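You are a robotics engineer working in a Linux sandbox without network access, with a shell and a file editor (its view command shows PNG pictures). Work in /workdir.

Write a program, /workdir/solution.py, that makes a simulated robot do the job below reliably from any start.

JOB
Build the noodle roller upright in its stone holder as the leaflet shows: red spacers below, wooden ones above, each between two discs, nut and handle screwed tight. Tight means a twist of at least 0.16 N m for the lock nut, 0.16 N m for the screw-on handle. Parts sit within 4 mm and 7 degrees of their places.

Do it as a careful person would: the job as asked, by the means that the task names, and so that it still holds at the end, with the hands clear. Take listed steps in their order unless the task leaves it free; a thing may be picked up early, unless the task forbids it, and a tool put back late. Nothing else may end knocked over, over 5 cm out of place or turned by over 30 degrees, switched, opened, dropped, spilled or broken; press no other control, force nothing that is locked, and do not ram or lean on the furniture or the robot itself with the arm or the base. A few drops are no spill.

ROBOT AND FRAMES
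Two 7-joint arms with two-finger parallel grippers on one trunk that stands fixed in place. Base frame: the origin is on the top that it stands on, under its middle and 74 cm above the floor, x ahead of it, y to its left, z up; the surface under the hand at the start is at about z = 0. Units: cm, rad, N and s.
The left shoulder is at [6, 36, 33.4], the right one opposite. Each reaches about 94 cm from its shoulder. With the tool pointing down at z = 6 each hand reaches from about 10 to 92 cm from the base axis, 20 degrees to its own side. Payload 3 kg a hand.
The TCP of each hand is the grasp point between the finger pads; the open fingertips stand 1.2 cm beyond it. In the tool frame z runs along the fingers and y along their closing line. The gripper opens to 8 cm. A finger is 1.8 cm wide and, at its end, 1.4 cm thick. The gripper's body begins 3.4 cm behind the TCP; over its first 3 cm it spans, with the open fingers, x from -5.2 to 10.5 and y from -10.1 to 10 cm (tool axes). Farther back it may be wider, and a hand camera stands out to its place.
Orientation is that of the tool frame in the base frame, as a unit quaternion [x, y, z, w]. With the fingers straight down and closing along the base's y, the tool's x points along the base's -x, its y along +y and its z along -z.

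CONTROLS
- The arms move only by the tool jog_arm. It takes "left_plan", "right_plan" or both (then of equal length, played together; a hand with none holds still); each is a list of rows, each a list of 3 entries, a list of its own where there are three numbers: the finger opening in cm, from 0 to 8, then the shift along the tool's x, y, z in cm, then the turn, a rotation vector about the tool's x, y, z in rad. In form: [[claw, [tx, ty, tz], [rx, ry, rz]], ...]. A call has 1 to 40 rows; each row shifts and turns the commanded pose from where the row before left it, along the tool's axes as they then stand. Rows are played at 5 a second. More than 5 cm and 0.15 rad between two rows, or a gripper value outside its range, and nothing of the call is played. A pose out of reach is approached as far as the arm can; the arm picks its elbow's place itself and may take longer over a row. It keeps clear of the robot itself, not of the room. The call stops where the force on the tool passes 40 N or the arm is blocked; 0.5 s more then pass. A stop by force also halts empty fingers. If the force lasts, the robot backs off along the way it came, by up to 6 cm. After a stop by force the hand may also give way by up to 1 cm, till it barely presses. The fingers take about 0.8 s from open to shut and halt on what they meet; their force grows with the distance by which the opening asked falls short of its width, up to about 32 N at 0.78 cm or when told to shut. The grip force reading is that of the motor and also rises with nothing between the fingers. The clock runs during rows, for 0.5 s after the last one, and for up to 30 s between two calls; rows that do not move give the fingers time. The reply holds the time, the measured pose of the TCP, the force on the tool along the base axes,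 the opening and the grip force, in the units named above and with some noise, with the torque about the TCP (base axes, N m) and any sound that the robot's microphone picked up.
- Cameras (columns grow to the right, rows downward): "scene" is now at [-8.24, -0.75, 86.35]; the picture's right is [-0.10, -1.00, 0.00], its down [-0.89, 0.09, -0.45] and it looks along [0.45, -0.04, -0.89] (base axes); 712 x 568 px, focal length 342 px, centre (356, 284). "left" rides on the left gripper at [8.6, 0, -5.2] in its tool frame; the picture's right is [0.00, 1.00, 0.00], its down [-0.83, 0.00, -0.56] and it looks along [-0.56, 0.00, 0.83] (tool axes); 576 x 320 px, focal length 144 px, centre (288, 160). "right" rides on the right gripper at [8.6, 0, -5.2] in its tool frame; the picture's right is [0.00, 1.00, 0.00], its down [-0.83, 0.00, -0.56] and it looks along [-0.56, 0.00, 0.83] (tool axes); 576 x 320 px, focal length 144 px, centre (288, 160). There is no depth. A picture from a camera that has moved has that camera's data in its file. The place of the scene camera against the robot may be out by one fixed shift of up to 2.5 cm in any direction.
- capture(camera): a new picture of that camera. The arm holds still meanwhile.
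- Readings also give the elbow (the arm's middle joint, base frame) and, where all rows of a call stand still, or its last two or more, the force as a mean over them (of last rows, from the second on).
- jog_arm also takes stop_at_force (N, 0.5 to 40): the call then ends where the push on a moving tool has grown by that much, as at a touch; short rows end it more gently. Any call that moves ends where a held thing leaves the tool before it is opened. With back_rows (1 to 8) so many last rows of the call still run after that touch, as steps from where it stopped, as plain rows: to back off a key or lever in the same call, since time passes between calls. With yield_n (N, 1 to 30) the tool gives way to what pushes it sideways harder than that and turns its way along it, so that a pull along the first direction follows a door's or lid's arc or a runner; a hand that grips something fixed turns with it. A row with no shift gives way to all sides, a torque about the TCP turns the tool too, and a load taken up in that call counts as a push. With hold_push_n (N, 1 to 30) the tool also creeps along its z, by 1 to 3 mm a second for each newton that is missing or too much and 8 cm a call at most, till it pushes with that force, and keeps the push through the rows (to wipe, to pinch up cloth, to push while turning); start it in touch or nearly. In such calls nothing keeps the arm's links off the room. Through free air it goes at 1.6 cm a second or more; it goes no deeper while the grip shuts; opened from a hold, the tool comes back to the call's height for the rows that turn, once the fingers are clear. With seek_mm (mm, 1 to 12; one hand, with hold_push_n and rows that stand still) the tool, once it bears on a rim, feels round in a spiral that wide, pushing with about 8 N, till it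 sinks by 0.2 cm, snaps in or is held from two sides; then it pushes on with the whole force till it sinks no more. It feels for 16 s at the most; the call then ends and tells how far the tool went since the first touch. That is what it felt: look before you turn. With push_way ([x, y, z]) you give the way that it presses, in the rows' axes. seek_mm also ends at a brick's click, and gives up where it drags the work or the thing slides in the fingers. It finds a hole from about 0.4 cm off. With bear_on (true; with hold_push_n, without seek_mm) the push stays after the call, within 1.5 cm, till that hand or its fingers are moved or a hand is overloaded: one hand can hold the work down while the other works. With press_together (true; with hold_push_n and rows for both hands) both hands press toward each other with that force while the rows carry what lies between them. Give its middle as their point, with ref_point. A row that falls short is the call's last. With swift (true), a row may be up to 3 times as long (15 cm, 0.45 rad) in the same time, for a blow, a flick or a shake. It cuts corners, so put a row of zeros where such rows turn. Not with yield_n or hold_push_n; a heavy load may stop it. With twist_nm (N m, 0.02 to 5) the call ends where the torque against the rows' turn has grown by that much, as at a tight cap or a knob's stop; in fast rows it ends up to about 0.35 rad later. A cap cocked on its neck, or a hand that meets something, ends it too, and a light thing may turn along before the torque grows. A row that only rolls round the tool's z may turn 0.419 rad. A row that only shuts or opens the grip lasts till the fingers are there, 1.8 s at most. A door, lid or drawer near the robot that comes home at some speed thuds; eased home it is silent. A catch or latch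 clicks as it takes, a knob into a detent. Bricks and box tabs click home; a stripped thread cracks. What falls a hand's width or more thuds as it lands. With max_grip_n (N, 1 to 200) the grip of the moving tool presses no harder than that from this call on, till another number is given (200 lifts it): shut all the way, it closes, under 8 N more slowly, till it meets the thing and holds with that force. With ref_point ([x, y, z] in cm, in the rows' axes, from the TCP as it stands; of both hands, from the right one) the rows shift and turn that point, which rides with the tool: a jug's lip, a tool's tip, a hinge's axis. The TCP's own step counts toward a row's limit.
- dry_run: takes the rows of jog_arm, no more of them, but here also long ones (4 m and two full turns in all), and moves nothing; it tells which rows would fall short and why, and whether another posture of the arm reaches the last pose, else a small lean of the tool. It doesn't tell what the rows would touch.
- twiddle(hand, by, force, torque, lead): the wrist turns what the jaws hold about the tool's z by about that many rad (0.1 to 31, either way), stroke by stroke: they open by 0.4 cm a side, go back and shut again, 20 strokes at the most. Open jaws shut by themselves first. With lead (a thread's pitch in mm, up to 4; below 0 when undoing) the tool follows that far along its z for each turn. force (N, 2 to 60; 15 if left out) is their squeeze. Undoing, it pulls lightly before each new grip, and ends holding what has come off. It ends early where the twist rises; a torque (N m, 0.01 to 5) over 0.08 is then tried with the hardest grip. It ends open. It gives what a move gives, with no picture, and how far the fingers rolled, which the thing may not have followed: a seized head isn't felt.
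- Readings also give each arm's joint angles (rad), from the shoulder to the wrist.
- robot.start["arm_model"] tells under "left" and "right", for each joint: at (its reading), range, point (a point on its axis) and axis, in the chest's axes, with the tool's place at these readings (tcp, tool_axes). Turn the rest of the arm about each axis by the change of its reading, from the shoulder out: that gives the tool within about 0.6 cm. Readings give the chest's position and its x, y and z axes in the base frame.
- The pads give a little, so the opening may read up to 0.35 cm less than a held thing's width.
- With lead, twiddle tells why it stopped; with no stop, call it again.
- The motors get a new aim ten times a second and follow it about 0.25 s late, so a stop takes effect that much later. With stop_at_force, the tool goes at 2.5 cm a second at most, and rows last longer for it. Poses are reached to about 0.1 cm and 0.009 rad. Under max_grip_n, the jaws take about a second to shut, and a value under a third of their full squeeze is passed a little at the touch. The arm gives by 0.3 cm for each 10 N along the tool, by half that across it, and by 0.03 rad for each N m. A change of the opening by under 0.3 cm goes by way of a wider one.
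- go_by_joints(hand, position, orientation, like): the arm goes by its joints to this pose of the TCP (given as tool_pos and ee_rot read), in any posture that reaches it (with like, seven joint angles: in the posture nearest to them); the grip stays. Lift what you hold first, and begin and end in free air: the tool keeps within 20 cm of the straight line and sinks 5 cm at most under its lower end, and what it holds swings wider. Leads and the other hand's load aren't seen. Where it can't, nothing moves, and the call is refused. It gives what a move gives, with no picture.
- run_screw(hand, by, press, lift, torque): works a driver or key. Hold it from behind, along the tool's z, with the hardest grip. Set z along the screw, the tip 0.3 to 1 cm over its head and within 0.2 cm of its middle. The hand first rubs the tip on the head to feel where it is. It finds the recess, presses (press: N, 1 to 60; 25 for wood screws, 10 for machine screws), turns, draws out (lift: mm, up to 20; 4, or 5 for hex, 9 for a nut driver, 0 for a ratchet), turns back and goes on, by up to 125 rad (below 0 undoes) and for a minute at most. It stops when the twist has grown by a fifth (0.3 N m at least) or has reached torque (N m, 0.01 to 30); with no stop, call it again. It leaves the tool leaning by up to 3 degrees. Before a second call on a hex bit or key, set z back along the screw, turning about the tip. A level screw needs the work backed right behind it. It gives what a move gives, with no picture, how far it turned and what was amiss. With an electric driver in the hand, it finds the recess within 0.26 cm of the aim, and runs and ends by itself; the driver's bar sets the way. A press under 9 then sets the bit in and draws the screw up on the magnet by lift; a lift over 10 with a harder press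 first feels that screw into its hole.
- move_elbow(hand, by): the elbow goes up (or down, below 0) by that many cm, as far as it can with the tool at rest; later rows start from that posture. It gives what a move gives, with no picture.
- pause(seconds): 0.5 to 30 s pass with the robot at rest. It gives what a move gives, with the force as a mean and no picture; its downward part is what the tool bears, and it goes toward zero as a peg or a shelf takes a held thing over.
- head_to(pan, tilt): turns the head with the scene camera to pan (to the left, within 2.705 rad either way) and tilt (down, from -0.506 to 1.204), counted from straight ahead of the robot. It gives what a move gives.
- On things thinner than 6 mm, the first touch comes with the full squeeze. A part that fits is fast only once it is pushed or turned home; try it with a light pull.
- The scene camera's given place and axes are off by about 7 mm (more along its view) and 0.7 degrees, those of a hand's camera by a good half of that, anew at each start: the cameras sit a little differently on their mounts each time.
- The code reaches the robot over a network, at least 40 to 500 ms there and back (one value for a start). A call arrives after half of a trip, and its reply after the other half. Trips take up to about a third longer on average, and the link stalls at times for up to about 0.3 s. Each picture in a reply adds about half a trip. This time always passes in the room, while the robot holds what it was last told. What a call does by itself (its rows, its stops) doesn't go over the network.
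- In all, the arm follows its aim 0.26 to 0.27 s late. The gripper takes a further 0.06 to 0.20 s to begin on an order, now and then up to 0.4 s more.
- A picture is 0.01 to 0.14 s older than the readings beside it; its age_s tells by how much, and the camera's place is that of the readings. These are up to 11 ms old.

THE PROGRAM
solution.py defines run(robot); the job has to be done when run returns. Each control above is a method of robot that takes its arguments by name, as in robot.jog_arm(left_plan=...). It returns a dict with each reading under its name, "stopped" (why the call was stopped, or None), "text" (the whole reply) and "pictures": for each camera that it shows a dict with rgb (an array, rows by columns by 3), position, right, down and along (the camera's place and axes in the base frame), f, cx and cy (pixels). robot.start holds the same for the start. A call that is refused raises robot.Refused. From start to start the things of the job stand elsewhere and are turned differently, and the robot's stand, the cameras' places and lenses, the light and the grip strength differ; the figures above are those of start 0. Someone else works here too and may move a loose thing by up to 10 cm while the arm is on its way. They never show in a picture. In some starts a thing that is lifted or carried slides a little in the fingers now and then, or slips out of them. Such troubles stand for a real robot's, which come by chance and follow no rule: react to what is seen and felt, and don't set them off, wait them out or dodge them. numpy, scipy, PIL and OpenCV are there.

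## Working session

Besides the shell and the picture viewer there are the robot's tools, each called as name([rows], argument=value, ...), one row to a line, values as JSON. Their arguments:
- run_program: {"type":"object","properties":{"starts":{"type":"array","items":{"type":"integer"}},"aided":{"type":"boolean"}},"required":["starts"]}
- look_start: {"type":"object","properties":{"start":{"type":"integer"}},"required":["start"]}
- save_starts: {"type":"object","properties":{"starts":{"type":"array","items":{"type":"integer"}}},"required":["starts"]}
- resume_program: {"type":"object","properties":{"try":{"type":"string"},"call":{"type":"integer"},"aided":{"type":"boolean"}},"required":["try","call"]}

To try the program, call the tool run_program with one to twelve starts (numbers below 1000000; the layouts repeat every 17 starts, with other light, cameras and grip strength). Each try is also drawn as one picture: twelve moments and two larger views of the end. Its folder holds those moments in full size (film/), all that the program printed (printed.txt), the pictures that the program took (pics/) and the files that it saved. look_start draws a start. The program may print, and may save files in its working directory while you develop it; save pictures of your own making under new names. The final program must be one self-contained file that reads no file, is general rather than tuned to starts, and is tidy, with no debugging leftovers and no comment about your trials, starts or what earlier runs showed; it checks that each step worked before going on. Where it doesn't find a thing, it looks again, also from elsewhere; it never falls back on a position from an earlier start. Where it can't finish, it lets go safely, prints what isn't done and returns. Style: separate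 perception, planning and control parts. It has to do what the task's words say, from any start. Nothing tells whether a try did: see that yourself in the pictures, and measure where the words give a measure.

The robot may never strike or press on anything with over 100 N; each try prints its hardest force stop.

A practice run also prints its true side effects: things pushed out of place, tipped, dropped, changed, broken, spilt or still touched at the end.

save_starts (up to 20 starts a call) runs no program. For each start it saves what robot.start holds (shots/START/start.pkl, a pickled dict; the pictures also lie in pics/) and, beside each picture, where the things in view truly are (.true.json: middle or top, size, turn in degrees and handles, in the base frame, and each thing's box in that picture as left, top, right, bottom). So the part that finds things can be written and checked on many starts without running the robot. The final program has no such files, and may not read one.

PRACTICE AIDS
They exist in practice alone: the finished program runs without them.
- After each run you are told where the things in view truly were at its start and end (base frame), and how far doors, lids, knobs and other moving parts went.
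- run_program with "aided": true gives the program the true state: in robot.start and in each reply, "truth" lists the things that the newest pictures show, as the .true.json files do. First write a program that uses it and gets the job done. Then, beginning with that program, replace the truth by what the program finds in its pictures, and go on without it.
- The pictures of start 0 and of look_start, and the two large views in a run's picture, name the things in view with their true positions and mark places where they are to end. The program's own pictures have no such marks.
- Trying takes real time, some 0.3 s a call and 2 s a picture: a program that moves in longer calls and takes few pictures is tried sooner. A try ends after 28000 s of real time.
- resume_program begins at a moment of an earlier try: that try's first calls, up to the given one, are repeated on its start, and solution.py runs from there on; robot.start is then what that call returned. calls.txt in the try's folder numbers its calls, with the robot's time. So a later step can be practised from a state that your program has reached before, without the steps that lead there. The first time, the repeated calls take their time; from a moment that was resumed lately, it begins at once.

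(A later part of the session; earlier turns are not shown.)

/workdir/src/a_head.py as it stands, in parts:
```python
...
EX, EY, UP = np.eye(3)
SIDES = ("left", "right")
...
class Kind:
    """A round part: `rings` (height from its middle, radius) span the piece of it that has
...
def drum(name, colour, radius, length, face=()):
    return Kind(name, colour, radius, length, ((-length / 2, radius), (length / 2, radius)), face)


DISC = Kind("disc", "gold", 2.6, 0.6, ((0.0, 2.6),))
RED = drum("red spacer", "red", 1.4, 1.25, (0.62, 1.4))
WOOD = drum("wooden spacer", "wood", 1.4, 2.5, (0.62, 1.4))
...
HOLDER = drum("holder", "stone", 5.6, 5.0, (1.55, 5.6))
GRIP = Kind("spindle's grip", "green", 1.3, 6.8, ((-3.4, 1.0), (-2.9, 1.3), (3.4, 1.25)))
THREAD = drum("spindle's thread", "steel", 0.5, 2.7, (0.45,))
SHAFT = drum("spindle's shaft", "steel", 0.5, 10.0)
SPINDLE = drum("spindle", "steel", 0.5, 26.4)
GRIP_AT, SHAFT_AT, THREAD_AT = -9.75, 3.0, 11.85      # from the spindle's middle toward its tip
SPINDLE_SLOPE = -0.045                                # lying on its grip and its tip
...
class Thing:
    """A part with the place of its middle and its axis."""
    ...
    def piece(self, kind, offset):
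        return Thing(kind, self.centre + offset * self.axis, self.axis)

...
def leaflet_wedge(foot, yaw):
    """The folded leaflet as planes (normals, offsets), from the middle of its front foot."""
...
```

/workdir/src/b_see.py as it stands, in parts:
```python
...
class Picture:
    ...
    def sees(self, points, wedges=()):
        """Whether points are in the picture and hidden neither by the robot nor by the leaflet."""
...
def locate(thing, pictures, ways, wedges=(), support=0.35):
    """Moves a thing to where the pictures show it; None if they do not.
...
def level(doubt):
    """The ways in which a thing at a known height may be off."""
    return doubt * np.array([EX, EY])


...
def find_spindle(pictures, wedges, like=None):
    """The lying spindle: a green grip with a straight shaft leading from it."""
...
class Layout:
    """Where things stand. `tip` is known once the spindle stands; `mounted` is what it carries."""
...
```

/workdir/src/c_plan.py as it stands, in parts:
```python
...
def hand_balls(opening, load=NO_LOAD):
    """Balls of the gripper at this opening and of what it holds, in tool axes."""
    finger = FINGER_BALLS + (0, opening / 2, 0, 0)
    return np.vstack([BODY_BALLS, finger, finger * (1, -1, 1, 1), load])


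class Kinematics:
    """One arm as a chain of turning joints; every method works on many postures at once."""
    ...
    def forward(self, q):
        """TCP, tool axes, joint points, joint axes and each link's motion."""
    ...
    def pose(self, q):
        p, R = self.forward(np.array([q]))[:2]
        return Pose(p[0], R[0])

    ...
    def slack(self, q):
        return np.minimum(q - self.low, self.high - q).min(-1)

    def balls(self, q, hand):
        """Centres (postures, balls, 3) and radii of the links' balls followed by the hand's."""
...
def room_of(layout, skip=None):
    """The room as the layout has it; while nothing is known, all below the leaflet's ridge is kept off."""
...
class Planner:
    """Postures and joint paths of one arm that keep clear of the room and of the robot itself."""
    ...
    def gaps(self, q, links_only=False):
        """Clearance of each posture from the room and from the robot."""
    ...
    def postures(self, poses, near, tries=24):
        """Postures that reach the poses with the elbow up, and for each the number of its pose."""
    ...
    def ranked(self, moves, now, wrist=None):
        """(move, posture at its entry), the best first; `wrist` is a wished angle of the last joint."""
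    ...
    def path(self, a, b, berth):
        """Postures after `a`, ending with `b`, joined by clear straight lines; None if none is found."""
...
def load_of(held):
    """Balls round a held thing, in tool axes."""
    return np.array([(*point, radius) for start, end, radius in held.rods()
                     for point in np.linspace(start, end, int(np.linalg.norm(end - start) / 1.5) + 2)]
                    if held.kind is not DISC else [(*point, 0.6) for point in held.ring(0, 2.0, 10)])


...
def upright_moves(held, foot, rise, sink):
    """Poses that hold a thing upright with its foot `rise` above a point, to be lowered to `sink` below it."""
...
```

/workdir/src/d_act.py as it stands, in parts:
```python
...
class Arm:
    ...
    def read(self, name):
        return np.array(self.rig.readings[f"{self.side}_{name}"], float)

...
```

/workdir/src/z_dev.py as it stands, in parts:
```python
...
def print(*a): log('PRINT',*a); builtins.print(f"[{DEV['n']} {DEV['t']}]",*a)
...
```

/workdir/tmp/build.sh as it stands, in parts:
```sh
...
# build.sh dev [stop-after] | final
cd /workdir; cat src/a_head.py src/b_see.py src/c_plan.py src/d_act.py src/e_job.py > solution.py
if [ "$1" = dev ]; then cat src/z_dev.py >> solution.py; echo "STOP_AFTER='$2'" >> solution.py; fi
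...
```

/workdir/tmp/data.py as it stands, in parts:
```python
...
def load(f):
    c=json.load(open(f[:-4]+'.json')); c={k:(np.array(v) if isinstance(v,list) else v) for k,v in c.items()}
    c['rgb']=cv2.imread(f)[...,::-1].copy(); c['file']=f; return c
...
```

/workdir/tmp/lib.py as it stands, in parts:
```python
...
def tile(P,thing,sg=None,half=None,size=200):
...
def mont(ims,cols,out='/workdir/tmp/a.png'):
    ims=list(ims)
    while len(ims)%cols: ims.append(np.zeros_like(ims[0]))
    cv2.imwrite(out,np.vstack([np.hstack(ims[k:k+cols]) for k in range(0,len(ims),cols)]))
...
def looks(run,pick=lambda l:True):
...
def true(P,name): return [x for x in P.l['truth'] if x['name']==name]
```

View /workdir/start0/pics/000_scene.png

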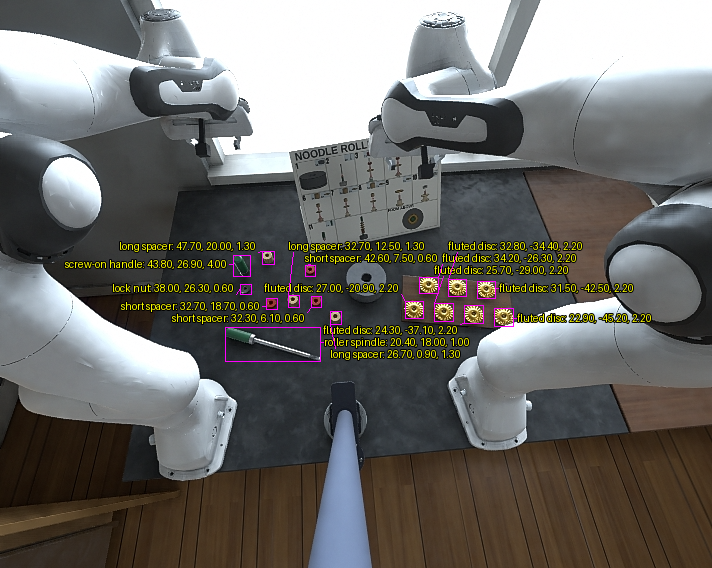

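```bash
cd /workdir; cat tmp/data.py; ls shots; ls runs/017_start13; cat runs/017_start13/log.txt | cut -c1-200 | grep -v '^\[[0-9 .]*\]   ' | head -120
```

```text
import json,glob,cv2,re,numpy as np,os,pickle
def load(f):
    c=json.load(open(f[:-4]+'.json')); c={k:(np.array(v) if isinstance(v,list) else v) for k,v in c.items()}
    c['rgb']=cv2.imread(f)[...,::-1].copy(); c['file']=f; return c
def truth(s):
    T={}
    for f in glob.glob(f'/workdir/shots/{s%17}/pics/*.true.json'):
        t=json.load(open(f))
        for x in t['things']:
            L=T.setdefault(x['name'],[])
            if not any(np.linalg.norm(np.array(x['centre'])-y)<.5 for y in L): L.append(np.array(x['centre']))
    return T
def pics(run,cam): return [load(f) for f in sorted(glob.glob(f'/workdir/runs/{run}/pics/*_{cam}.png'))]
0
1
10
11
12
13
14
15
16
2
3
4
5
6
7
8
9
calls.txt
film
film.png
log.txt
looks.pkl
pics
printed.txt
solution.py
[0 0] STEP finding the parts
[4 8.1] TRAVEL left 0.1s of 9 cost 0.0 q [-0.05 -0.59  0.04  2.64  0.03  1.09 -1.94]
[5 11.3] TRAVEL right 0.0s of 9 cost 0.0 q [ 0.14 -0.58 -0.38  2.6  -0.23  1.1  -1.82]
[6 11.3] LOOK left
[7 11.3] LOOK right
[7 11.3] SURVEY True 2.5s pics 2+0 missing {} holder [ 36.61 -17.88   2.5 ]  [-50.87  69.01  -2.63  44.63  26.5 ]
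[8 17.3] TRAVEL left 0.2s of 60 cost 0.0 q [ 0.42  0.04  0.41  2.34 -0.02  0.77 -2.3 ]
[9 17.3] LOOK left
[10 21.8] TRAVEL left 0.2s of 60 cost 0.0 q [ 0.53  0.12  0.36  2.51 -0.08  0.53 -0.61]
[11 21.8] LOOK left
[12 25.3] TRAVEL left 0.2s of 60 cost 0.0 q [ 0.62  0.    0.34  2.53 -0.01  0.61  0.96]
[13 25.3] LOOK left
[14 32.3] TRAVEL left 0.2s of 60 cost 0.0 q [-0.32  0.44  1.17  2.44 -0.7   0.65 -3.3 ]
[15 32.3] LOOK left
[17 36.2] TRAVEL left 0.1s of 9 cost 0.0 q [-0.47 -0.65  0.43  2.64  0.29  1.12 -2.17]
[18 36.2] LOOK left
[19 38.8] TRAVEL right 0.2s of 53 cost 0.0 q [ 0.88 -0.88 -1.12  2.75 -0.89  1.09 -2.67]
[20 38.8] LOOK right
[22 45.4] TRAVEL right 0.2s of 60 cost 0.6 q [ 1.68  1.24 -1.65  2.75  1.37  1.29  0.52]
[23 45.4] LOOK right
[24 48.8] TRAVEL right 0.2s of 60 cost 0.6 q [ 1.76  1.25 -1.8   2.82  1.25  1.34 -1.06]
[25 48.8] LOOK right
[26 52.4] TRAVEL right 0.2s of 59 cost 0.0 q [ 1.78  1.11 -1.69  2.9   1.34  1.16 -2.66]
[27 52.4] LOOK right
[28 54.4] TRAVEL right 0.1s of 9 cost 0.0 q [ 1.69  1.04 -2.17  2.54  0.8   1.43 -2.71]
[29 54.4] LOOK right
[29 54.4] SURVEY True 8.5s pics 2+8 missing {} holder [ 36.62 -18.37   2.5 ]  [-50.8   68.93  -2.82  44.82  26.5 ]
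[29 54.4] CALIB 1.6s [(array([ 0.06,  0.08, -0.03]), array([0.18, 0.03, 0.18])), (array([-0.  , -0.19,  1.25]), array([ 0.01,  0.05, -0.66]))]
[29 54.4] SURVEY True 8.5s pics 2+8 missing {} holder [ 36.56 -18.49   2.5 ]  [-50.17  68.3   -3.17  45.17  26.5 ]
[29 54.4] STEP standing the spindle in the holder
[30 54.4] LOOK left
[33 80.0] TRAVEL left 0.1s of 3 cost 4.28 q [-0.6   1.26  1.69  2.73 -1.22  1.42 -2.25]
[35 84.1] LOOK left
[35 84.1] NEAR spindle [15.8   8.23  0.86] [ 0.36 -0.93 -0.04] moved [-0.2  1.2  0. ] true[16.2, 6.6, 1.0] tilt 93 err[-0.4   1.63 -0.14]
[43 101.7] TRAVEL left 0.3s of 48 cost 0.0 q [0.35 0.35 0.5  2.22 1.92 1.05 0.49]
[45 107.5] TRAVEL right 0.2s of 60 cost 2.0 q [ 0.62 -1.35 -0.88  2.96 -0.59  1.16 -0.74]
[46 107.5] LOOK right
[47 109.8] TRAVEL right 0.2s of 51 cost 0.0 q [ 1.2  -1.11 -1.25  2.75 -0.71  1.09 -1.19]
[48 109.8] LOOK right
[49 111.6] TRAVEL right 0.1s of 9 cost 0.0 q [ 0.88 -1.02 -0.96  2.54 -0.78  1.4  -1.35]
[49 111.6] SPINDLE in hand spindle [-0.26 -0.01  0.65] [ 1.    0.02 -0.08] true[36.7, -18.2, 23.9] tilt 1 err[-0.15 -0.27 -0.01] holder [ 36.6  -18.43   2.5 ]  
[57 129.2] TRAVEL left 0.1s of 9 cost 0.0 q [-0.43 -0.64  0.4   2.63  0.26  1.11 -2.14]
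[58 132.7] TRAVEL left 0.3s of 60 cost 0.0 q [ 0.64  0.34  0.51  1.64 -0.17  1.21 -0.39]
[59 132.7] LOOK left
[60 136.2] TRAVEL left 0.3s of 60 cost 0.0 q [ 0.44  0.26  0.72  1.78 -0.18  1.17 -1.93]
[61 136.2] LOOK left
[62 139.0] TRAVEL left 0.1s of 9 cost 0.0 q [-0.24 -0.6   0.23  2.64  0.14  1.09 -2.04]
[62 139.0] TIP [ 36.59 -18.4   27.4 ] moved [-0.09  0.36  0.  ] ([36.5, -18.5, 14.2], 0, -117.0)
[62 139.0] STEP part 1 of the stack (disc)
[63 139.0] LOOK right
[66 144.0] TRAVEL right 0.3s of 756 cost 0 q [ 1.05 -1.04 -1.72  2.6  -1.4   1.06 -2.2 ]
[67 144.0] LOOK right
[67 144.0] NEAR disc [ 41.47 -54.41   2.2 ]  moved [-0.03  0.02  0.  ] true[41.4, -54.4, 2.2] tilt 0 err[ 0.07 -0.01  0.  ]
[74 158.8] TRAVEL right 0.4s of 24 cost 0.0 q [ 1.76 -1.22 -1.01  2.6  -0.91  1.54 -2.35]
[75 158.8] LOOK right
[75 158.8] TIP [ 36.78 -18.36  27.4 ] moved [0.19 0.05 0.  ] ([36.5, -18.5, 14.2], 0, -117.0)
[75 158.8] HELD disc [-0.07  0.    0.43] [-0.  0. -1.] -> [-0.09  0.01  0.  ] true[36.5, -18.5, 30.9] tilt 0 err[-0.01  0.05 -0.02]
[82 169.9] LOOK right
[82 169.9] ONTOP disc True
[84 173.7] TRAVEL right 0.1s of 9 cost 0.0 q [ 1.   -1.17 -1.01  2.52 -0.89  1.54 -1.26]
[84 173.7] STEP part 2 of the stack (red spacer)
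[85 173.7] LOOK left
[88 179.0] TRAVEL left 0.4s of 132 cost 0 q [ 0.38  0.37  0.55  2.41 -0.45  0.46 -2.37]
[89 179.0] LOOK left
[89 179.0] NEAR red spacer [33.47 -4.51  0.62]  moved [ 0.01 -0.    0.  ] true[33.4, -4.5, 0.6] tilt 0 err[ 0.07 -0.01  0.03]
[93 187.1] PRINT Setback in part 2 of the stack (red spacer): the red spacer is not in the fingers
[98 197.7] TRAVEL left 0.1s of 9 cost 0.0 q [-0.34 -0.62  0.31  2.64  0.2   1.1  -2.09]
[98 197.7] TRAVEL right 0.1s of 9 cost 0.0 q [ 1.01 -1.16 -1.01  2.52 -0.89  1.53 -1.26]
[99 197.7] LOOK left
[100 197.7] LOOK right
[100 197.7] SURVEY True 3.4s pics 2+0 missing {} holder [ 36.53 -18.42   2.5 ]  [-50.75  68.89  -1.05  43.05  26.5 ]
[101 204.3] TRAVEL left 0.3s of 45 cost 0.0 q [-0.01  0.23  0.84  2.18 -0.23  0.83 -2.17]
[102 204.3] LOOK left
[103 207.9] TRAVEL left 0.2s of 54 cost 0.0 q [ 0.28  0.25  0.57  2.36 -0.25  0.59 -0.53]
[104 207.9] LOOK left
[105 210.7] TRAVEL left 0.2s of 40 cost 0.4 q [ 0.4   0.1   0.5   2.42 -0.07  0.64  0.56]
[106 210.7] LOOK left
[109 218.9] TRAVEL left 0.1s of 18 cost 0.72 q [-0.59  0.71  1.33  2.41 -1.    0.84 -3.23]
[110 218.9] LOOK left
[112 223.3] TRAVEL left 0.1s of 9 cost 0.0 q [-0.43 -0.64  0.4   2.63  0.26  1.12 -2.14]
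[113 223.3] LOOK left
[114 226.3] TRAVEL right 0.2s of 53 cost 0.0 q [ 1.11 -1.32 -1.24  2.72 -1.17  1.48 -2.44]
[115 226.3] LOOK right
[118 233.8] TRAVEL right 0.3s of 51 cost 0.6 q [ 1.75  1.15 -1.67  2.77  1.32  1.21  0.57]
[119 233.8] LOOK right
[120 237.2] TRAVEL right 0.2s of 59 cost 0.6 q [ 1.85  1.14 -1.84  2.85  1.19  1.24 -0.99]
[121 237.2] LOOK right
[122 240.9] TRAVEL right 0.3s of 60 cost 0.6 q [ 1.69  1.23 -1.62  2.76  1.39  1.27 -2.62]
[123 240.9] LOOK right
[125 244.0] TRAVEL right 0.1s of 9 cost 0.0 q [ 1.62  1.14 -2.14  2.53  0.87  1.51 -2.77]
[126 244.0] LOOK right
[126 244.0] SURVEY True 9.0s pics 2+8 missing {} holder [ 36.56 -18.48   2.5 ]  [-50.71  68.85  -1.    43.    26.5 ]
[127 244.0] LOOK left
[130 261.8] TRAVEL left 0.5s of 103 cost 0 q [ 0.14  0.92  1.15  2.16 -1.15  0.91  1.49]
[131 261.8] LOOK left
[131 261.8] NEAR red spacer [ 21.13 -15.65   0.62]  moved [-0.03 -0.01  0.  ] true[21.1, -15.7, 0.6] tilt 0 err[0.03 0.05 0.03]
[135 270.3] TRAVEL left 0.1s of 24 cost None q [ 0.14  0.91  1.13  2.17 -1.15  0.9   1.49]
[135 270.3] PRINT Setback in part 2 of the stack (red spacer): the left arm finds no way to the spindle's tip
[136 271.7] TRAVEL left 0.0s of 2 cost 0.7 q [ 0.14  0.91  1.13  2.17 -1.15  0.9   1.49]
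[141 285.5] TRAVEL left 0.2s of 9 cost 0.0 q [-0.05 -0.58  0.04  2.64  0.03  1.09 -1.94]
[141 285.5] TRAVEL right 0.1s of 9 cost 0.0 q [ 1.62  1.14 -2.14  2.53  0.87  1.51 -2.77]
[142 285.5] LOOK left
[143 285.5] LOOK right
[143 285.5] SURVEY True 2.9s pics 2+0 missing {} holder [ 36.5  -18.39   2.5 ]  [-50.8   68.94  -1.06  43.06  26.5 ]
[144 291.4] TRAVEL left 0.2s of 45 cost 0.0 q [ 0.39  0.15  0.42  2.2  -0.09  0.8  -2.27]
[145 291.4] LOOK left
[146 295.2] TRAVEL left 0.2s of 54 cost 0.0 q [ 0.14  0.26  0.71  2.37 -0.31  0.59 -0.48]
[147 295.2] LOOK left
[148 298.7] TRAVEL left 0.2s of 41 cost 0.4 q [-0.55  0.69  1.47  2.36 -0.92  0.94  1.14]
[149 298.7] LOOK left
[150 306.0] TRAVEL left 0.1s of 20 cost 0.72 q [-0.55  0.57  1.29  2.44 -0.88  0.74 -3.29]
[151 306.0] LOOK left
[153 310.3] TRAVEL left 0.2s of 9 cost 0.0 q [-0.43 -0.64  0.39  2.63  0.26  1.11 -2.14]
[154 310.3] LOOK left
[158 317.7] TRAVEL right 0.3s of 55 cost 0.6 q [ 0.99 -0.8  -1.14  2.71 -0.86  1.04 -2.61]
[159 317.7] LOOK right
[160 317.7] REFUSED go_by_joints right [ 37.78 -39.08  14.38] it found no way there; nothing moved
[162 319.8] REFUSED go_by_joints right [ 37.78 -39.08  14.38] it found no way there; nothing moved
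[164 321.2] REFUSED go_by_joints right [ 37.78 -39.08  14.38] it found no way there; nothing moved
[165 322.6] TRAVEL right 0.2s of 49 cost 1.4 q [ 1.14 -1.28 -1.35  2.82 -1.28  1.36 -3.49]
```

```bash
cd /workdir; cat > tmp/pl.py <<'EOF'
from lib import *
def start(s): return pickle.load(open(f'/workdir/shots/{s}/start.pkl','rb'))
def tj(s):
    T={}
    for f in glob.glob(f'/workdir/shots/{s%17}/pics/*.true.json'):
        for x in json.load(open(f))['things']:
            L=T.setdefault(x['name'],[])
            if not any(np.linalg.norm(np.array(x['centre'])-y['centre'])<.5 for y in L): L.append(x)
    return T
if __name__=='__main__':
    for s in range(17):
        T=tj(s); print(s,{k:len(v) for k,v in T.items()})
        for k in T:
            if 'spindle' in k or 'leaflet' in k or 'holder' in k: print('    ',k,{a:b for a,b in T[k][0].items() if a not in('name','box')})
EOF
cd tmp; python3 pl.py | cut -c1-260; cat /workdir/runs/017_start2/log.txt | cut -c1-200 | grep -v '^\[[0-9 .]*\]   ' | tail -12
```

```text
0 {'roller spindle': 1, 'fluted disc': 7, 'short spacer': 3, 'long spacer': 3, 'lock nut': 1, 'screw-on handle': 1}
     roller spindle {'centre': [20.4, 18.0, 1.0], 'size': [2.6, 2.6, 26.4], 'yaw': 147.0, 'tilt': 93, 'foot_top_z': [-1.1, 3.2]}
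1 {'roller spindle': 1, 'fluted disc': 7, 'short spacer': 3, 'long spacer': 3, 'lock nut': 1, 'screw-on handle': 1}
     roller spindle {'centre': [22.9, 20.6, 1.0], 'size': [2.6, 2.6, 26.4], 'yaw': 173.0, 'tilt': 93, 'foot_top_z': [-1.1, 3.2]}
2 {'roller spindle': 1, 'fluted disc': 7, 'short spacer': 3, 'long spacer': 3, 'lock nut': 1, 'screw-on handle': 1}
     roller spindle {'centre': [14.7, 0.4, 1.0], 'size': [2.6, 2.6, 26.4], 'yaw': 154.0, 'tilt': 93, 'foot_top_z': [-1.1, 3.2]}
3 {'roller spindle': 1, 'fluted disc': 7, 'short spacer': 3, 'long spacer': 3, 'lock nut': 1, 'screw-on handle': 1}
     roller spindle {'centre': [18.1, 7.0, 1.0], 'size': [2.6, 2.6, 26.4], 'yaw': -160.0, 'tilt': 93, 'foot_top_z': [-1.1, 3.2]}
4 {'roller spindle': 1, 'fluted disc': 7, 'short spacer': 3, 'long spacer': 3, 'lock nut': 1, 'screw-on handle': 1}
     roller spindle {'centre': [14.6, 6.0, 1.0], 'size': [2.6, 2.6, 26.4], 'yaw': -167.0, 'tilt': 93, 'foot_top_z': [-1.1, 3.2]}
5 {'roller spindle': 1, 'fluted disc': 6, 'short spacer': 3, 'long spacer': 3, 'lock nut': 1, 'screw-on handle': 1, 'leaflet': 1}
     roller spindle {'centre': [17.1, 11.2, 1.0], 'size': [2.6, 2.6, 26.4], 'yaw': 138.0, 'tilt': 93, 'foot_top_z': [-1.1, 3.2]}
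     leaflet {'centre': [56.5, -13.5, 13.3], 'size': [42.0, 19.3, 26.5], 'yaw': -92.0, 'tilt': 0, 'foot_top_z': [0.0, 26.5]}
6 {'roller spindle': 1, 'fluted disc': 7, 'short spacer': 3, 'long spacer': 3, 'lock nut': 1, 'screw-on handle': 1}
     roller spindle {'centre': [24.0, 19.5, 1.0], 'size': [2.6, 2.6, 26.4], 'yaw': 171.0, 'tilt': 93, 'foot_top_z': [-1.1, 3.2]}
7 {'roller spindle': 1, 'fluted disc': 6, 'short spacer': 3, 'long spacer': 3, 'lock nut': 1, 'screw-on handle': 1, 'stone holder': 1}
     roller spindle {'centre': [12.4, 4.1, 1.0], 'size': [2.6, 2.6, 26.4], 'yaw': 161.0, 'tilt': 93, 'foot_top_z': [-1.1, 3.2]}
     stone holder {'centre': [36.5, -18.5, 2.5], 'size': [11.2, 11.2, 5.0], 'yaw': -90.0, 'tilt': 0, 'foot_top_z': [0.0, 5.0]}
8 {'roller spindle': 1, 'fluted disc': 7, 'short spacer': 3, 'long spacer': 3, 'lock nut': 1, 'screw-on handle': 1}
     roller spindle {'centre': [26.3, 22.4, 1.0], 'size': [2.6, 2.6, 26.4], 'yaw': 167.0, 'tilt': 93, 'foot_top_z': [-1.1, 3.2]}
9 {'roller spindle': 1, 'fluted disc': 7, 'short spacer': 3, 'long spacer': 3, 'lock nut': 1, 'screw-on handle': 1}
     roller spindle {'centre': [16.9, 19.9, 1.0], 'size': [2.6, 2.6, 26.4], 'yaw': 158.0, 'tilt': 93, 'foot_top_z': [-1.1, 3.2]}
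10 {'roller spindle': 1, 'fluted disc': 7, 'short spacer': 3, 'long spacer': 3, 'lock nut': 1, 'screw-on handle': 1}
     roller spindle {'centre': [14.7, 8.7, 1.0], 'size': [2.6, 2.6, 26.4], 'yaw': 161.0, 'tilt': 93, 'foot_top_z': [-1.1, 3.2]}
11 {'roller spindle': 1, 'fluted disc': 7, 'short spacer': 3, 'long spacer': 3, 'lock nut': 1, 'screw-on handle': 1}
     roller spindle {'centre': [13.1, 11.2, 1.0], 'size': [2.6, 2.6, 26.4], 'yaw': 145.0, 'tilt': 93, 'foot_top_z': [-1.1, 3.2]}
12 {'roller spindle': 1, 'fluted disc': 7, 'short spacer': 3, 'long spacer': 3, 'lock nut': 1, 'screw-on handle': 1}
     roller spindle {'centre': [23.4, 15.9, 1.0], 'size': [2.6, 2.6, 26.4], 'yaw': 166.0, 'tilt': 93, 'foot_top_z': [-1.1, 3.2]}
13 {'roller spindle': 1, 'fluted disc': 7, 'short spacer': 3, 'long spacer': 3, 'lock nut': 1, 'screw-on handle': 1}
     roller spindle {'centre': [16.2, 6.6, 1.0], 'size': [2.6, 2.6, 26.4], 'yaw': -170.0, 'tilt': 93, 'foot_top_z': [-1.1, 3.2]}
14 {'roller spindle': 1, 'fluted disc': 6, 'short spacer': 3, 'long spacer': 3, 'lock nut': 1, 'screw-on handle': 1, 'leaflet': 1}
     roller spindle {'centre': [16.0, 6.9, 1.0], 'size': [2.6, 2.6, 26.4], 'yaw': -178.0, 'tilt': 93, 'foot_top_z': [-1.1, 3.2]}
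     leaflet {'centre': [61.1, -0.2, 13.3], 'size': [42.0, 19.3, 26.5], 'yaw': -92.0, 'tilt': 0, 'foot_top_z': [0.0, 26.5]}
15 {'roller spindle': 1, 'fluted disc': 7, 'short spacer': 3, 'long spacer': 3, 'lock nut': 1, 'screw-on handle': 1}
     roller spindle {'centre': [15.5, 9.6, 1.0], 'size': [2.6, 2.6, 26.4], 'yaw': 136.0, 'tilt': 93, 'foot_top_z': [-1.1, 3.2]}
16 {'roller spindle': 1, 'fluted disc': 7, 'short spacer': 3, 'long spacer': 3, 'lock nut': 1, 'screw-on handle': 1}
     roller spindle {'centre': [17.9, 17.7, 1.0], 'size': [2.6, 2.6, 26.4], 'yaw': 137.0, 'tilt': 93, 'foot_top_z': [-1.1, 3.2]}
[209 383.1] CALIB 1.4s [(array([-0.02,  0.34,  0.28]), array([ 0.24, -0.24,  0.07])), (array([ 0.29, -0.29, -0.45]), array([-0.19, -0.05, -0.01]))]
[209 383.1] SURVEY True 8.8s pics 2+8 missing {} holder [ 36.52 -18.44   2.5 ]  [-50.04  68.18  -5.99  47.99  26.5 ]
[210 383.1] LOOK left
[211 404.7] TRAVEL left 0.0s of 0 cost None q [-0.05 -0.59  0.04  2.64  0.03  1.09 -1.94]
[211 404.7] TRAVEL left 0.1s of 9 cost 0.0 q [-0.05 -0.59  0.04  2.64  0.03  1.09 -1.94]
[212 404.7] LOOK right
[213 406.2] TRAVEL right 0.0s of 0 cost None q [-1.12 -0.74  0.76  2.58  0.52  1.21 -2.47]
[213 406.2] TRAVEL right 0.1s of 9 cost 0.0 q [-1.12 -0.74  0.76  2.58  0.52  1.21 -2.47]
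[213 406.2] PRINT Setback in standing the spindle in the holder: no spindle is within reach
[213 406.2] STEP letting go
[215 409.6] PRINT Not done: standing the spindle in the holder; part 1 of the stack (disc); part 2 of the stack (red spacer); part 3 of the stack (disc); part 4 of the stack (red spacer); part 5 of th
[215 409.6] PRINT real 592
```

```bash
cd /workdir; grep -A17 '^\[126 244.0\] SURVEY' runs/017_start13/log.txt | cut -c1-150; sed -n '/^\[130 /,/^\[137 /p' runs/017_start13/log.txt | cut -c1-220; python3 - <<'EOF'
import pickle
s=pickle.load(open('/workdir/shots/13/start.pkl','rb'))
print(s.keys()); print(s['arm_model']['left']['range'])
EOF
```

```text
[126 244.0] SURVEY True 9.0s pics 2+8 missing {} holder [ 36.56 -18.48   2.5 ]  [-50.71  68.85  -1.    43.    26.5 ]
[126 244.0]        disc [ 31.77 -43.37   2.2 ]  true[31.7, -43.3, 2.2] tilt 0 err[ 0.07 -0.07  0.  ]
[126 244.0]        disc [ 30.59 -35.24   2.2 ]  true[30.6, -35.2, 2.2] tilt 0 err[-0.01 -0.04  0.  ]
[126 244.0]        disc [ 39.13 -38.16   2.2 ]  true[39.1, -38.2, 2.2] tilt 0 err[0.03 0.04 0.  ]
[126 244.0]        disc [ 32.95 -51.5    2.2 ]  true[32.9, -51.5, 2.2] tilt 0 err[ 0.05 -0.    0.  ]
[126 244.0]        disc [ 40.31 -46.29   2.2 ]  true[40.2, -46.3, 2.2] tilt 0 err[0.11 0.01 0.  ]
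[126 244.0]        disc [ 34.12 -59.6    2.2 ]  true[34.0, -59.6, 2.2] tilt 0 err[ 0.12 -0.    0.  ]
[126 244.0]        red spacer [ 21.16 -15.64   0.62]  true[21.1, -15.7, 0.6] tilt 0 err[0.06 0.06 0.03]
[126 244.0]        red spacer [41.2  -0.17  0.62]  true[41.1, -0.2, 0.6] tilt 0 err[0.1  0.03 0.03]
[126 244.0]        red spacer [45.4   1.09  0.62]  true[45.4, 1.1, 0.6] tilt 0 err[-0.   -0.01  0.03]
[126 244.0]        wooden spacer [43.08 -6.72  1.25]  true[43.0, -6.7, 1.3] tilt 0 err[ 0.08 -0.02 -0.05]
[126 244.0]        wooden spacer [ 27.17 -11.54   1.25]  true[27.1, -11.5, 1.3] tilt 0 err[ 0.07 -0.04 -0.05]
[126 244.0]        wooden spacer [52.62  3.37  1.25]  true[52.5, 3.3, 1.3] tilt 0 err[ 0.12  0.07 -0.05]
[126 244.0]        handle [44.95  7.3   4.  ]  true[44.8, 7.2, 4.0] tilt 0 err[0.15 0.1  0.  ]
[126 244.0]        lock nut [27.36 12.41  0.55]  true[27.3, 12.5, 0.6] tilt 0 err[ 0.06 -0.09 -0.05]
[127 244.0] LOOK left
[128 254.5]   l jog 1  [42.0, 36.0, 32.97] F [-0.2, 0.4, 0.2] Tz 0.01 w 4.81 q7 -2.136 
[129 259.8]   l go_   [25.05, 0.1, 8.17] F [0.1, -1.1, 0.1] Tz 0.02 w 4.81 q7 0.77 
[130 261.8]   l go_   [21.14, -15.67, 8.38] F [-0.1, -0.7, -0.3] Tz 0.03 w 4.81 q7 1.491 
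[130 261.8] TRAVEL left 0.5s of 103 cost 0 q [ 0.14  0.92  1.15  2.16 -1.15  0.91  1.49]
[131 261.8] LOOK left
[131 261.8] NEAR red spacer [ 21.13 -15.65   0.62]  moved [-0.03 -0.01  0.  ] true[21.1, -15.7, 0.6] tilt 0 err[0.03 0.05 0.03]
[132 263.2]   l jog 2  [21.16, -15.66, 8.39] F [0.3, -0.1, 0.5] Tz 0.03 w 4.81 q7 1.489 
[133 267.3]   l jog 17 {'stop_at_force': 6.0} [21.15, -15.66, 1.36] F [0.4, -0.1, 0.3] Tz 0.01 w 4.81 q7 1.548 
[134 268.6]   l jog 2  [21.15, -15.66, 1.36] F [-0.3, -0.8, -0.7] Tz -0.01 w 2.65 q7 1.548 
[135 270.3]   l jog 5  [21.23, -15.6, 8.13] F [-0.3, 0.7, 0.1] Tz 0.0 w 2.65 q7 1.487 
[135 270.3] TRAVEL left 0.1s of 24 cost None q [ 0.14  0.91  1.13  2.17 -1.15  0.9   1.49]
[135 270.3] PRINT Setback in part 2 of the stack (red spacer): the left arm finds no way to the spindle's tip
[136 271.7]   r jog 3  [41.95, -45.99, 32.99] F [-0.3, -0.4, 0.1] Tz -0.03 w 6.81 q7 -2.768 
[136 271.7] TRAVEL left 0.0s of 2 cost 0.7 q [ 0.14  0.91  1.13  2.17 -1.15  0.9   1.49]
[137 275.9]   l jog 17 {'stop_at_force': 5.0} [21.18, -15.66, 1.37] F [0.4, 0.1, 0.8] Tz 0.04 w 2.65 q7 1.546 ["stopped in row 17 (left hand): the force on the tool changed by as much as was asked; the commanded pose now
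dict_keys(['stopped', 'text', 't', 'left_tool_pos', 'left_ee_rot', 'left_wrist_force', 'left_wrist_torque', 'left_grip_width', 'left_grasp_force', 'left_joint angles', 'left_elbow', 'right_tool_pos', 'right_ee_rot', 'right_wrist_force', 'right_wrist_torque', 'right_grip_width', 'right_grasp_force', 'right_joint angles', 'right_elbow', 'chest position', 'chest axes', 'head pan, tilt', 'pictures', 'arm_model'])
[[-2.86234, 2.86234], [-1.72788, 1.72788], [-2.86234, 2.86234], [0.10472, 3.03687], [-2.86234, 2.86234], [-0.57596, 3.12414], [-3.64774, 2.07694]]
```

```bash
cd /workdir; sed -n '/^\[88 /,/^\[98 /p' runs/017_start13/log.txt | cut -c1-260; grep -A17 '^\[29 54.4\] SURVEY' runs/017_start13/log.txt | grep spacer | tail -6| cut -c1-150;  grep -A17 '^\[100 197.7\] SURVEY' runs/017_start13/log.txt | grep spacer| cut -c1-150; cat runs/017_start13/printed.txt | cut -c1-200
```

```text
[88 179.0]   l go_   [33.48, -4.52, 8.4] F [-0.7, -0.1, -0.5] Tz 0.0 w 4.83 q7 -2.372 
[88 179.0] TRAVEL left 0.4s of 132 cost 0 q [ 0.38  0.37  0.55  2.41 -0.45  0.46 -2.37]
[89 179.0] LOOK left
[89 179.0] NEAR red spacer [33.47 -4.51  0.62]  moved [ 0.01 -0.    0.  ] true[33.4, -4.5, 0.6] tilt 0 err[ 0.07 -0.01  0.03]
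[90 180.4]   l jog 2  [33.52, -4.49, 8.42] F [0.1, -0.6, 0.5] Tz 0.04 w 4.83 q7 -2.377 
[91 184.5]   l jog 17 {'stop_at_force': 6.0} [33.5, -4.45, 1.28] F [-0.2, -0.1, -0.2] Tz 0.0 w 4.83 q7 -2.25 
[92 185.6]   l jog 2  [33.37, -4.5, 1.39] F [-0.3, -0.5, -0.5] Tz 0.0 w 4.83 q7 -2.248 
[93 187.1]   l jog 2  [33.37, -4.5, 1.49] F [0.1, -0.1, 0.1] Tz 0.0 w 0.0 q7 -2.25 
[93 187.1] PRINT Setback in part 2 of the stack (red spacer): the red spacer is not in the fingers
[94 189.0]   l jog 3  [33.37, -4.5, 1.48] F [0.5, -0.1, -0.5] Tz 0.01 w 4.81 q7 -2.248 
[95 192.7]   l jog 15 {'stop_at_force': 15.0} [33.43, -4.67, 7.46] F [0.6, -0.4, 1.4] Tz 0.01 w 4.81 q7 -2.356 
[96 194.0]   r jog 3  [42.03, -46.0, 33.02] F [0.6, -0.5, 0.4] Tz 0.01 w 6.81 q7 -1.257 
[97 195.3]   l go_   [29.03, 1.18, 8.51] F [-0.2, -0.3, 0.0] Tz -0.01 w 4.81 q7 -2.463 
[98 197.7]   l go_   [41.99, 36.02, 33.05] F [-0.1, 0.4, -1.0] Tz 0.02 w 4.81 q7 -2.087 
[29 54.4]        red spacer [ 21.18 -15.62   0.62]  true[21.1, -15.7, 0.6] tilt 0 err[0.08 0.08 0.03]
[29 54.4]        red spacer [33.46 -4.5   0.62]  true[33.4, -4.5, 0.6] tilt 0 err[ 0.06 -0.    0.03]
[29 54.4]        red spacer [45.41  1.09  0.62]  true[45.4, 1.1, 0.6] tilt 0 err[ 0.01 -0.01  0.03]
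[29 54.4]        wooden spacer [ 27.19 -11.53   1.25]  true[27.1, -11.5, 1.3] tilt 0 err[ 0.09 -0.03 -0.05]
[29 54.4]        wooden spacer [43.08 -6.72  1.25]  true[43.0, -6.7, 1.3] tilt 0 err[ 0.08 -0.02 -0.05]
[29 54.4]        wooden spacer [52.64  3.35  1.25]  true[52.5, 3.3, 1.3] tilt 0 err[ 0.14  0.05 -0.05]
[100 197.7]        red spacer [ 21.08 -15.43   0.62]  true[21.1, -15.7, 0.6] tilt 0 err[-0.02  0.27  0.03]
[100 197.7]        red spacer [41.19 -0.34  0.62]  true[41.1, -0.2, 0.6] tilt 0 err[ 0.09 -0.14  0.03]
[100 197.7]        red spacer [45.77  1.09  0.62]  true[45.4, 1.1, 0.6] tilt 0 err[ 0.37 -0.01  0.03]
[100 197.7]        wooden spacer [52.64  3.24  1.25]  true[52.5, 3.3, 1.3] tilt 0 err[ 0.14 -0.06 -0.05]
[100 197.7]        wooden spacer [ 27.21 -11.63   1.25]  true[27.1, -11.5, 1.3] tilt 0 err[ 0.11 -0.13 -0.05]
[100 197.7]        wooden spacer [43.16 -6.73  1.25]  true[43.0, -6.7, 1.3] tilt 0 err[ 0.16 -0.03 -0.05]
[93 187.1] Setback in part 2 of the stack (red spacer): the red spacer is not in the fingers
[135 270.3] Setback in part 2 of the stack (red spacer): the left arm finds no way to the spindle's tip
[240 436.8] Traceback (most recent call last):
  File "solution.py", line 1597, in run
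    try: _run(Proxy(robot))
         ~~~~^^^^^^^^^^^^^^
  File "solution.py", line 1525, in run
    if not job.attempt(name, step):
           ~~~~~~~~~~~^^^^^^^^^^^^
  File "solution.py", line 1591, in attempt
    if STOP_AFTER and STOP_AFTER in name: raise SystemError('stop')
                                          ^^^^^^^^^^^^^^^^^^^^^^^^^
SystemError: stop

[240 436.8] real 533
```

```bash
cd /workdir/tmp; cat > p10.py <<'EOF'
from pl import *
st=start(13); K={s:Kinematics(st,s) for s in SIDES}
L=Layout(holder=Thing(HOLDER,np.array([36.56,-18.48,2.5])),leaflet=leaflet_wedge(np.array([54,-22,0.]),0),tip=np.array([36.6,-18.4,27.4]),mounted=[DISC])
L.loose=[Thing(WOOD,np.array([27.17,-11.54,1.25]))]
q=np.array([ 0.14,0.91,1.13,2.17,-1.15,0.9,1.49]); qr=np.array([1.62,1.14,-2.14,2.53,0.87,1.51,-2.77])
held=Thing(RED,np.array([0,0,.75]),-UP)
c,r=K['right'].balls(qr[None],hand_balls(6.8))
P=Planner(K['left'],room_of(L),hand_balls(2.65,load_of(held)),(c[0],r))
print(K['left'].pose(q).p,P.gaps(q[None]))
moves=upright_moves(held,L.tip,3.2,2.1)
R=P.ranked(moves,q); print(len(R))
for m,p in R[:5]:
    print(m.entry.p,p,P.gaps(p[None]),P.path(q,p,5.) is not None,P.path(q,p,2.5) is not None)
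qq,k=P.postures([m.entry for m in moves],q,14); print(len(qq)); g=P.gaps(qq); print(np.c_[k,qq,g[0],g[1],K['left'].slack(qq)][:20])
print(K['right'].forward(qr[None])[2])
EOF
python3 p10.py
```

```text
[ 21.31 -15.33   7.91] (array([1.95]), array([6.68]))
0
203
[[ 0.   -0.01  0.64  1.32  1.75 -0.65  1.28  1.47  2.41 -3.53  0.61]
 [ 0.    1.33  0.25 -0.29  1.79  0.08  1.12  1.01  2.41 -7.63  1.07]
 [ 0.    0.89  0.24  0.19  1.79 -0.05  1.12  1.09  2.41 -7.12  0.99]
 [ 0.    1.72  0.31 -0.74  1.78  0.23  1.14  0.91  2.41 -7.91  1.14]
 [ 0.    0.88  0.24  0.2   1.79 -0.05  1.12  1.09  2.42 -7.11  0.98]
 [ 0.    1.12  0.24 -0.06  1.79  0.02  1.12  1.05  2.41 -7.41  1.03]
 [ 0.    0.28  0.35  0.88  1.78 -0.3   1.15  1.25  2.42 -5.76  0.83]
 [ 0.    0.8   0.25  0.28  1.79 -0.08  1.12  1.11  2.41 -6.99  0.97]
 [ 0.    1.31  0.25 -0.27  1.79  0.07  1.12  1.01  2.42 -7.61  1.07]
 [ 0.    0.9   0.24  0.17  1.79 -0.05  1.12  1.09  2.42 -7.14  0.99]
 [ 0.    1.    0.24  0.06  1.79 -0.02  1.12  1.07  2.41 -7.27  1.01]
 [ 1.   -0.02  0.62  1.35  1.7  -0.63  1.34  1.45  5.42 -4.13  0.63]
 [ 1.    0.44  0.28  0.69  1.73 -0.19  1.2   1.18  5.42 -7.06  0.9 ]
 [ 1.    1.87  0.34 -0.93  1.73  0.29  1.22  0.87  5.42 -8.94  0.99]
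 [ 1.    0.85  0.22  0.23  1.74 -0.05  1.19  1.09  5.41 -7.88  0.98]
 [ 1.    1.81  0.31 -0.84  1.73  0.25  1.21  0.9   5.41 -8.94  1.06]
 [ 1.    1.65  0.27 -0.65  1.73  0.17  1.2   0.94  5.41 -8.85  1.13]
 [ 2.    0.38  0.32  0.76  1.78 -0.24  1.14  1.74  2.42 -6.1   0.34]
 [ 2.    0.89  0.24  0.19  1.79 -0.05  1.12  1.61  2.41 -7.12  0.46]
 [ 2.    1.24  0.24 -0.2   1.79  0.05  1.12  1.55  2.41 -7.54  0.53]]
[[[  5.99 -36.    33.38]
  [  5.99 -36.    33.38]
  [  4.58  -7.31  46.58]
  [ 11.61  -8.83  50.62]
  [ 37.35 -38.34  53.58]
  [ 37.35 -38.34  53.58]
  [ 41.96 -45.85  42.88]]]
```

```bash
cd /workdir; python3 - <<'EOF'
import re
p='src/a_head.py'; s=open(p).read()
s=s.replace('''THREAD = drum("spindle's thread", "steel", 0.5, 2.7, (0.45,))
SHAFT = drum("spindle's shaft", "steel", 0.5, 10.0)
''','''THREAD = Kind("spindle's thread", "steel", 0.5, 3.0, ((-1.45, 0.5), (1.38, 0.5), (1.5, 0.38)), (0.38,))
''')
s=s.replace('''GRIP_AT, SHAFT_AT, THREAD_AT = -9.75, 3.0, 11.85      # from''','''GRIP_AT, THREAD_AT = -9.75, 11.7                      # from''')
open(p,'w').write(s)
EOF
cd tmp; cat > t13.py <<'EOF'
from lib import *
ims=[]
for s in (1,2,4,7,10,13):
    Ps=looks(f'017_start{s}',lambda l:l['n']<60 and l['tip'] is None and not l['held'])
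    Ps=Ps[2:12]
    tr=[t for P in Ps for t in true(P,'roller spindle')][0]
    sp=find_spindle(Ps,[])
    g=locate(sp.piece(GRIP,GRIP_AT),Ps,level(.5)); t=locate(sp.piece(THREAD,THREAD_AT),Ps,level(.6))
    side=np.cross(UP,sp.axis)
    def e(c): d=c-tr['centre']; return np.array([d@sp.axis,d@side])
    print(s,tr['centre'],tr['yaw'],np.degrees(np.arctan2(sp.axis[1],sp.axis[0])).round(1),'err',e(sp.centre),'grip',g and e(g.centre),'thread',t and e(t.centre))
    row=[]
    for P in Ps:
        if P.sees(sp.piece(GRIP,GRIP_AT).centre) and len(row)<3: row.append(tile(P,g))
    while len(row)<3: row.append(np.zeros((200,200,3),'u1'))
    for P in Ps:
        if t and P.sees(t.centre) and len(row)<6: row.append(tile(P,t))
    while len(row)<6: row.append(np.zeros((200,200,3),'u1'))
    ims+=row
mont(ims,6)
EOF
python3 t13.py
```

```text
1 [22.9, 20.6, 1.0] 173.0 -85.6 err [-0.12 -0.17] grip [-9.91 -0.29] thread [11.88 -0.12]
2 [14.7, 0.4, 1.0] 154.0 -103.0 err [ 0.04 -0.11] grip [-9.76 -0.1 ] thread [11.89 -0.38]
4 [14.6, 6.0, 1.0] -167.0 -64.0 err [-0.06 -0.14] grip [-9.84 -0.13] thread [11.94 -0.25]
7 [12.4, 4.1, 1.0] 161.0 -95.8 err [ 0.1  -0.13] grip [-9.77  0.  ] thread [11.77 -0.25]
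10 [14.7, 8.7, 1.0] 161.0 -96.4 err [-0.02 -0.05] grip [-9.82 -0.06] thread [11.83 -0.21]
13 [16.2, 6.6, 1.0] -170.0 -68.8 err [-0.47 -0.03] grip [-9.88 -0.21] thread [11.78  0.23]
```

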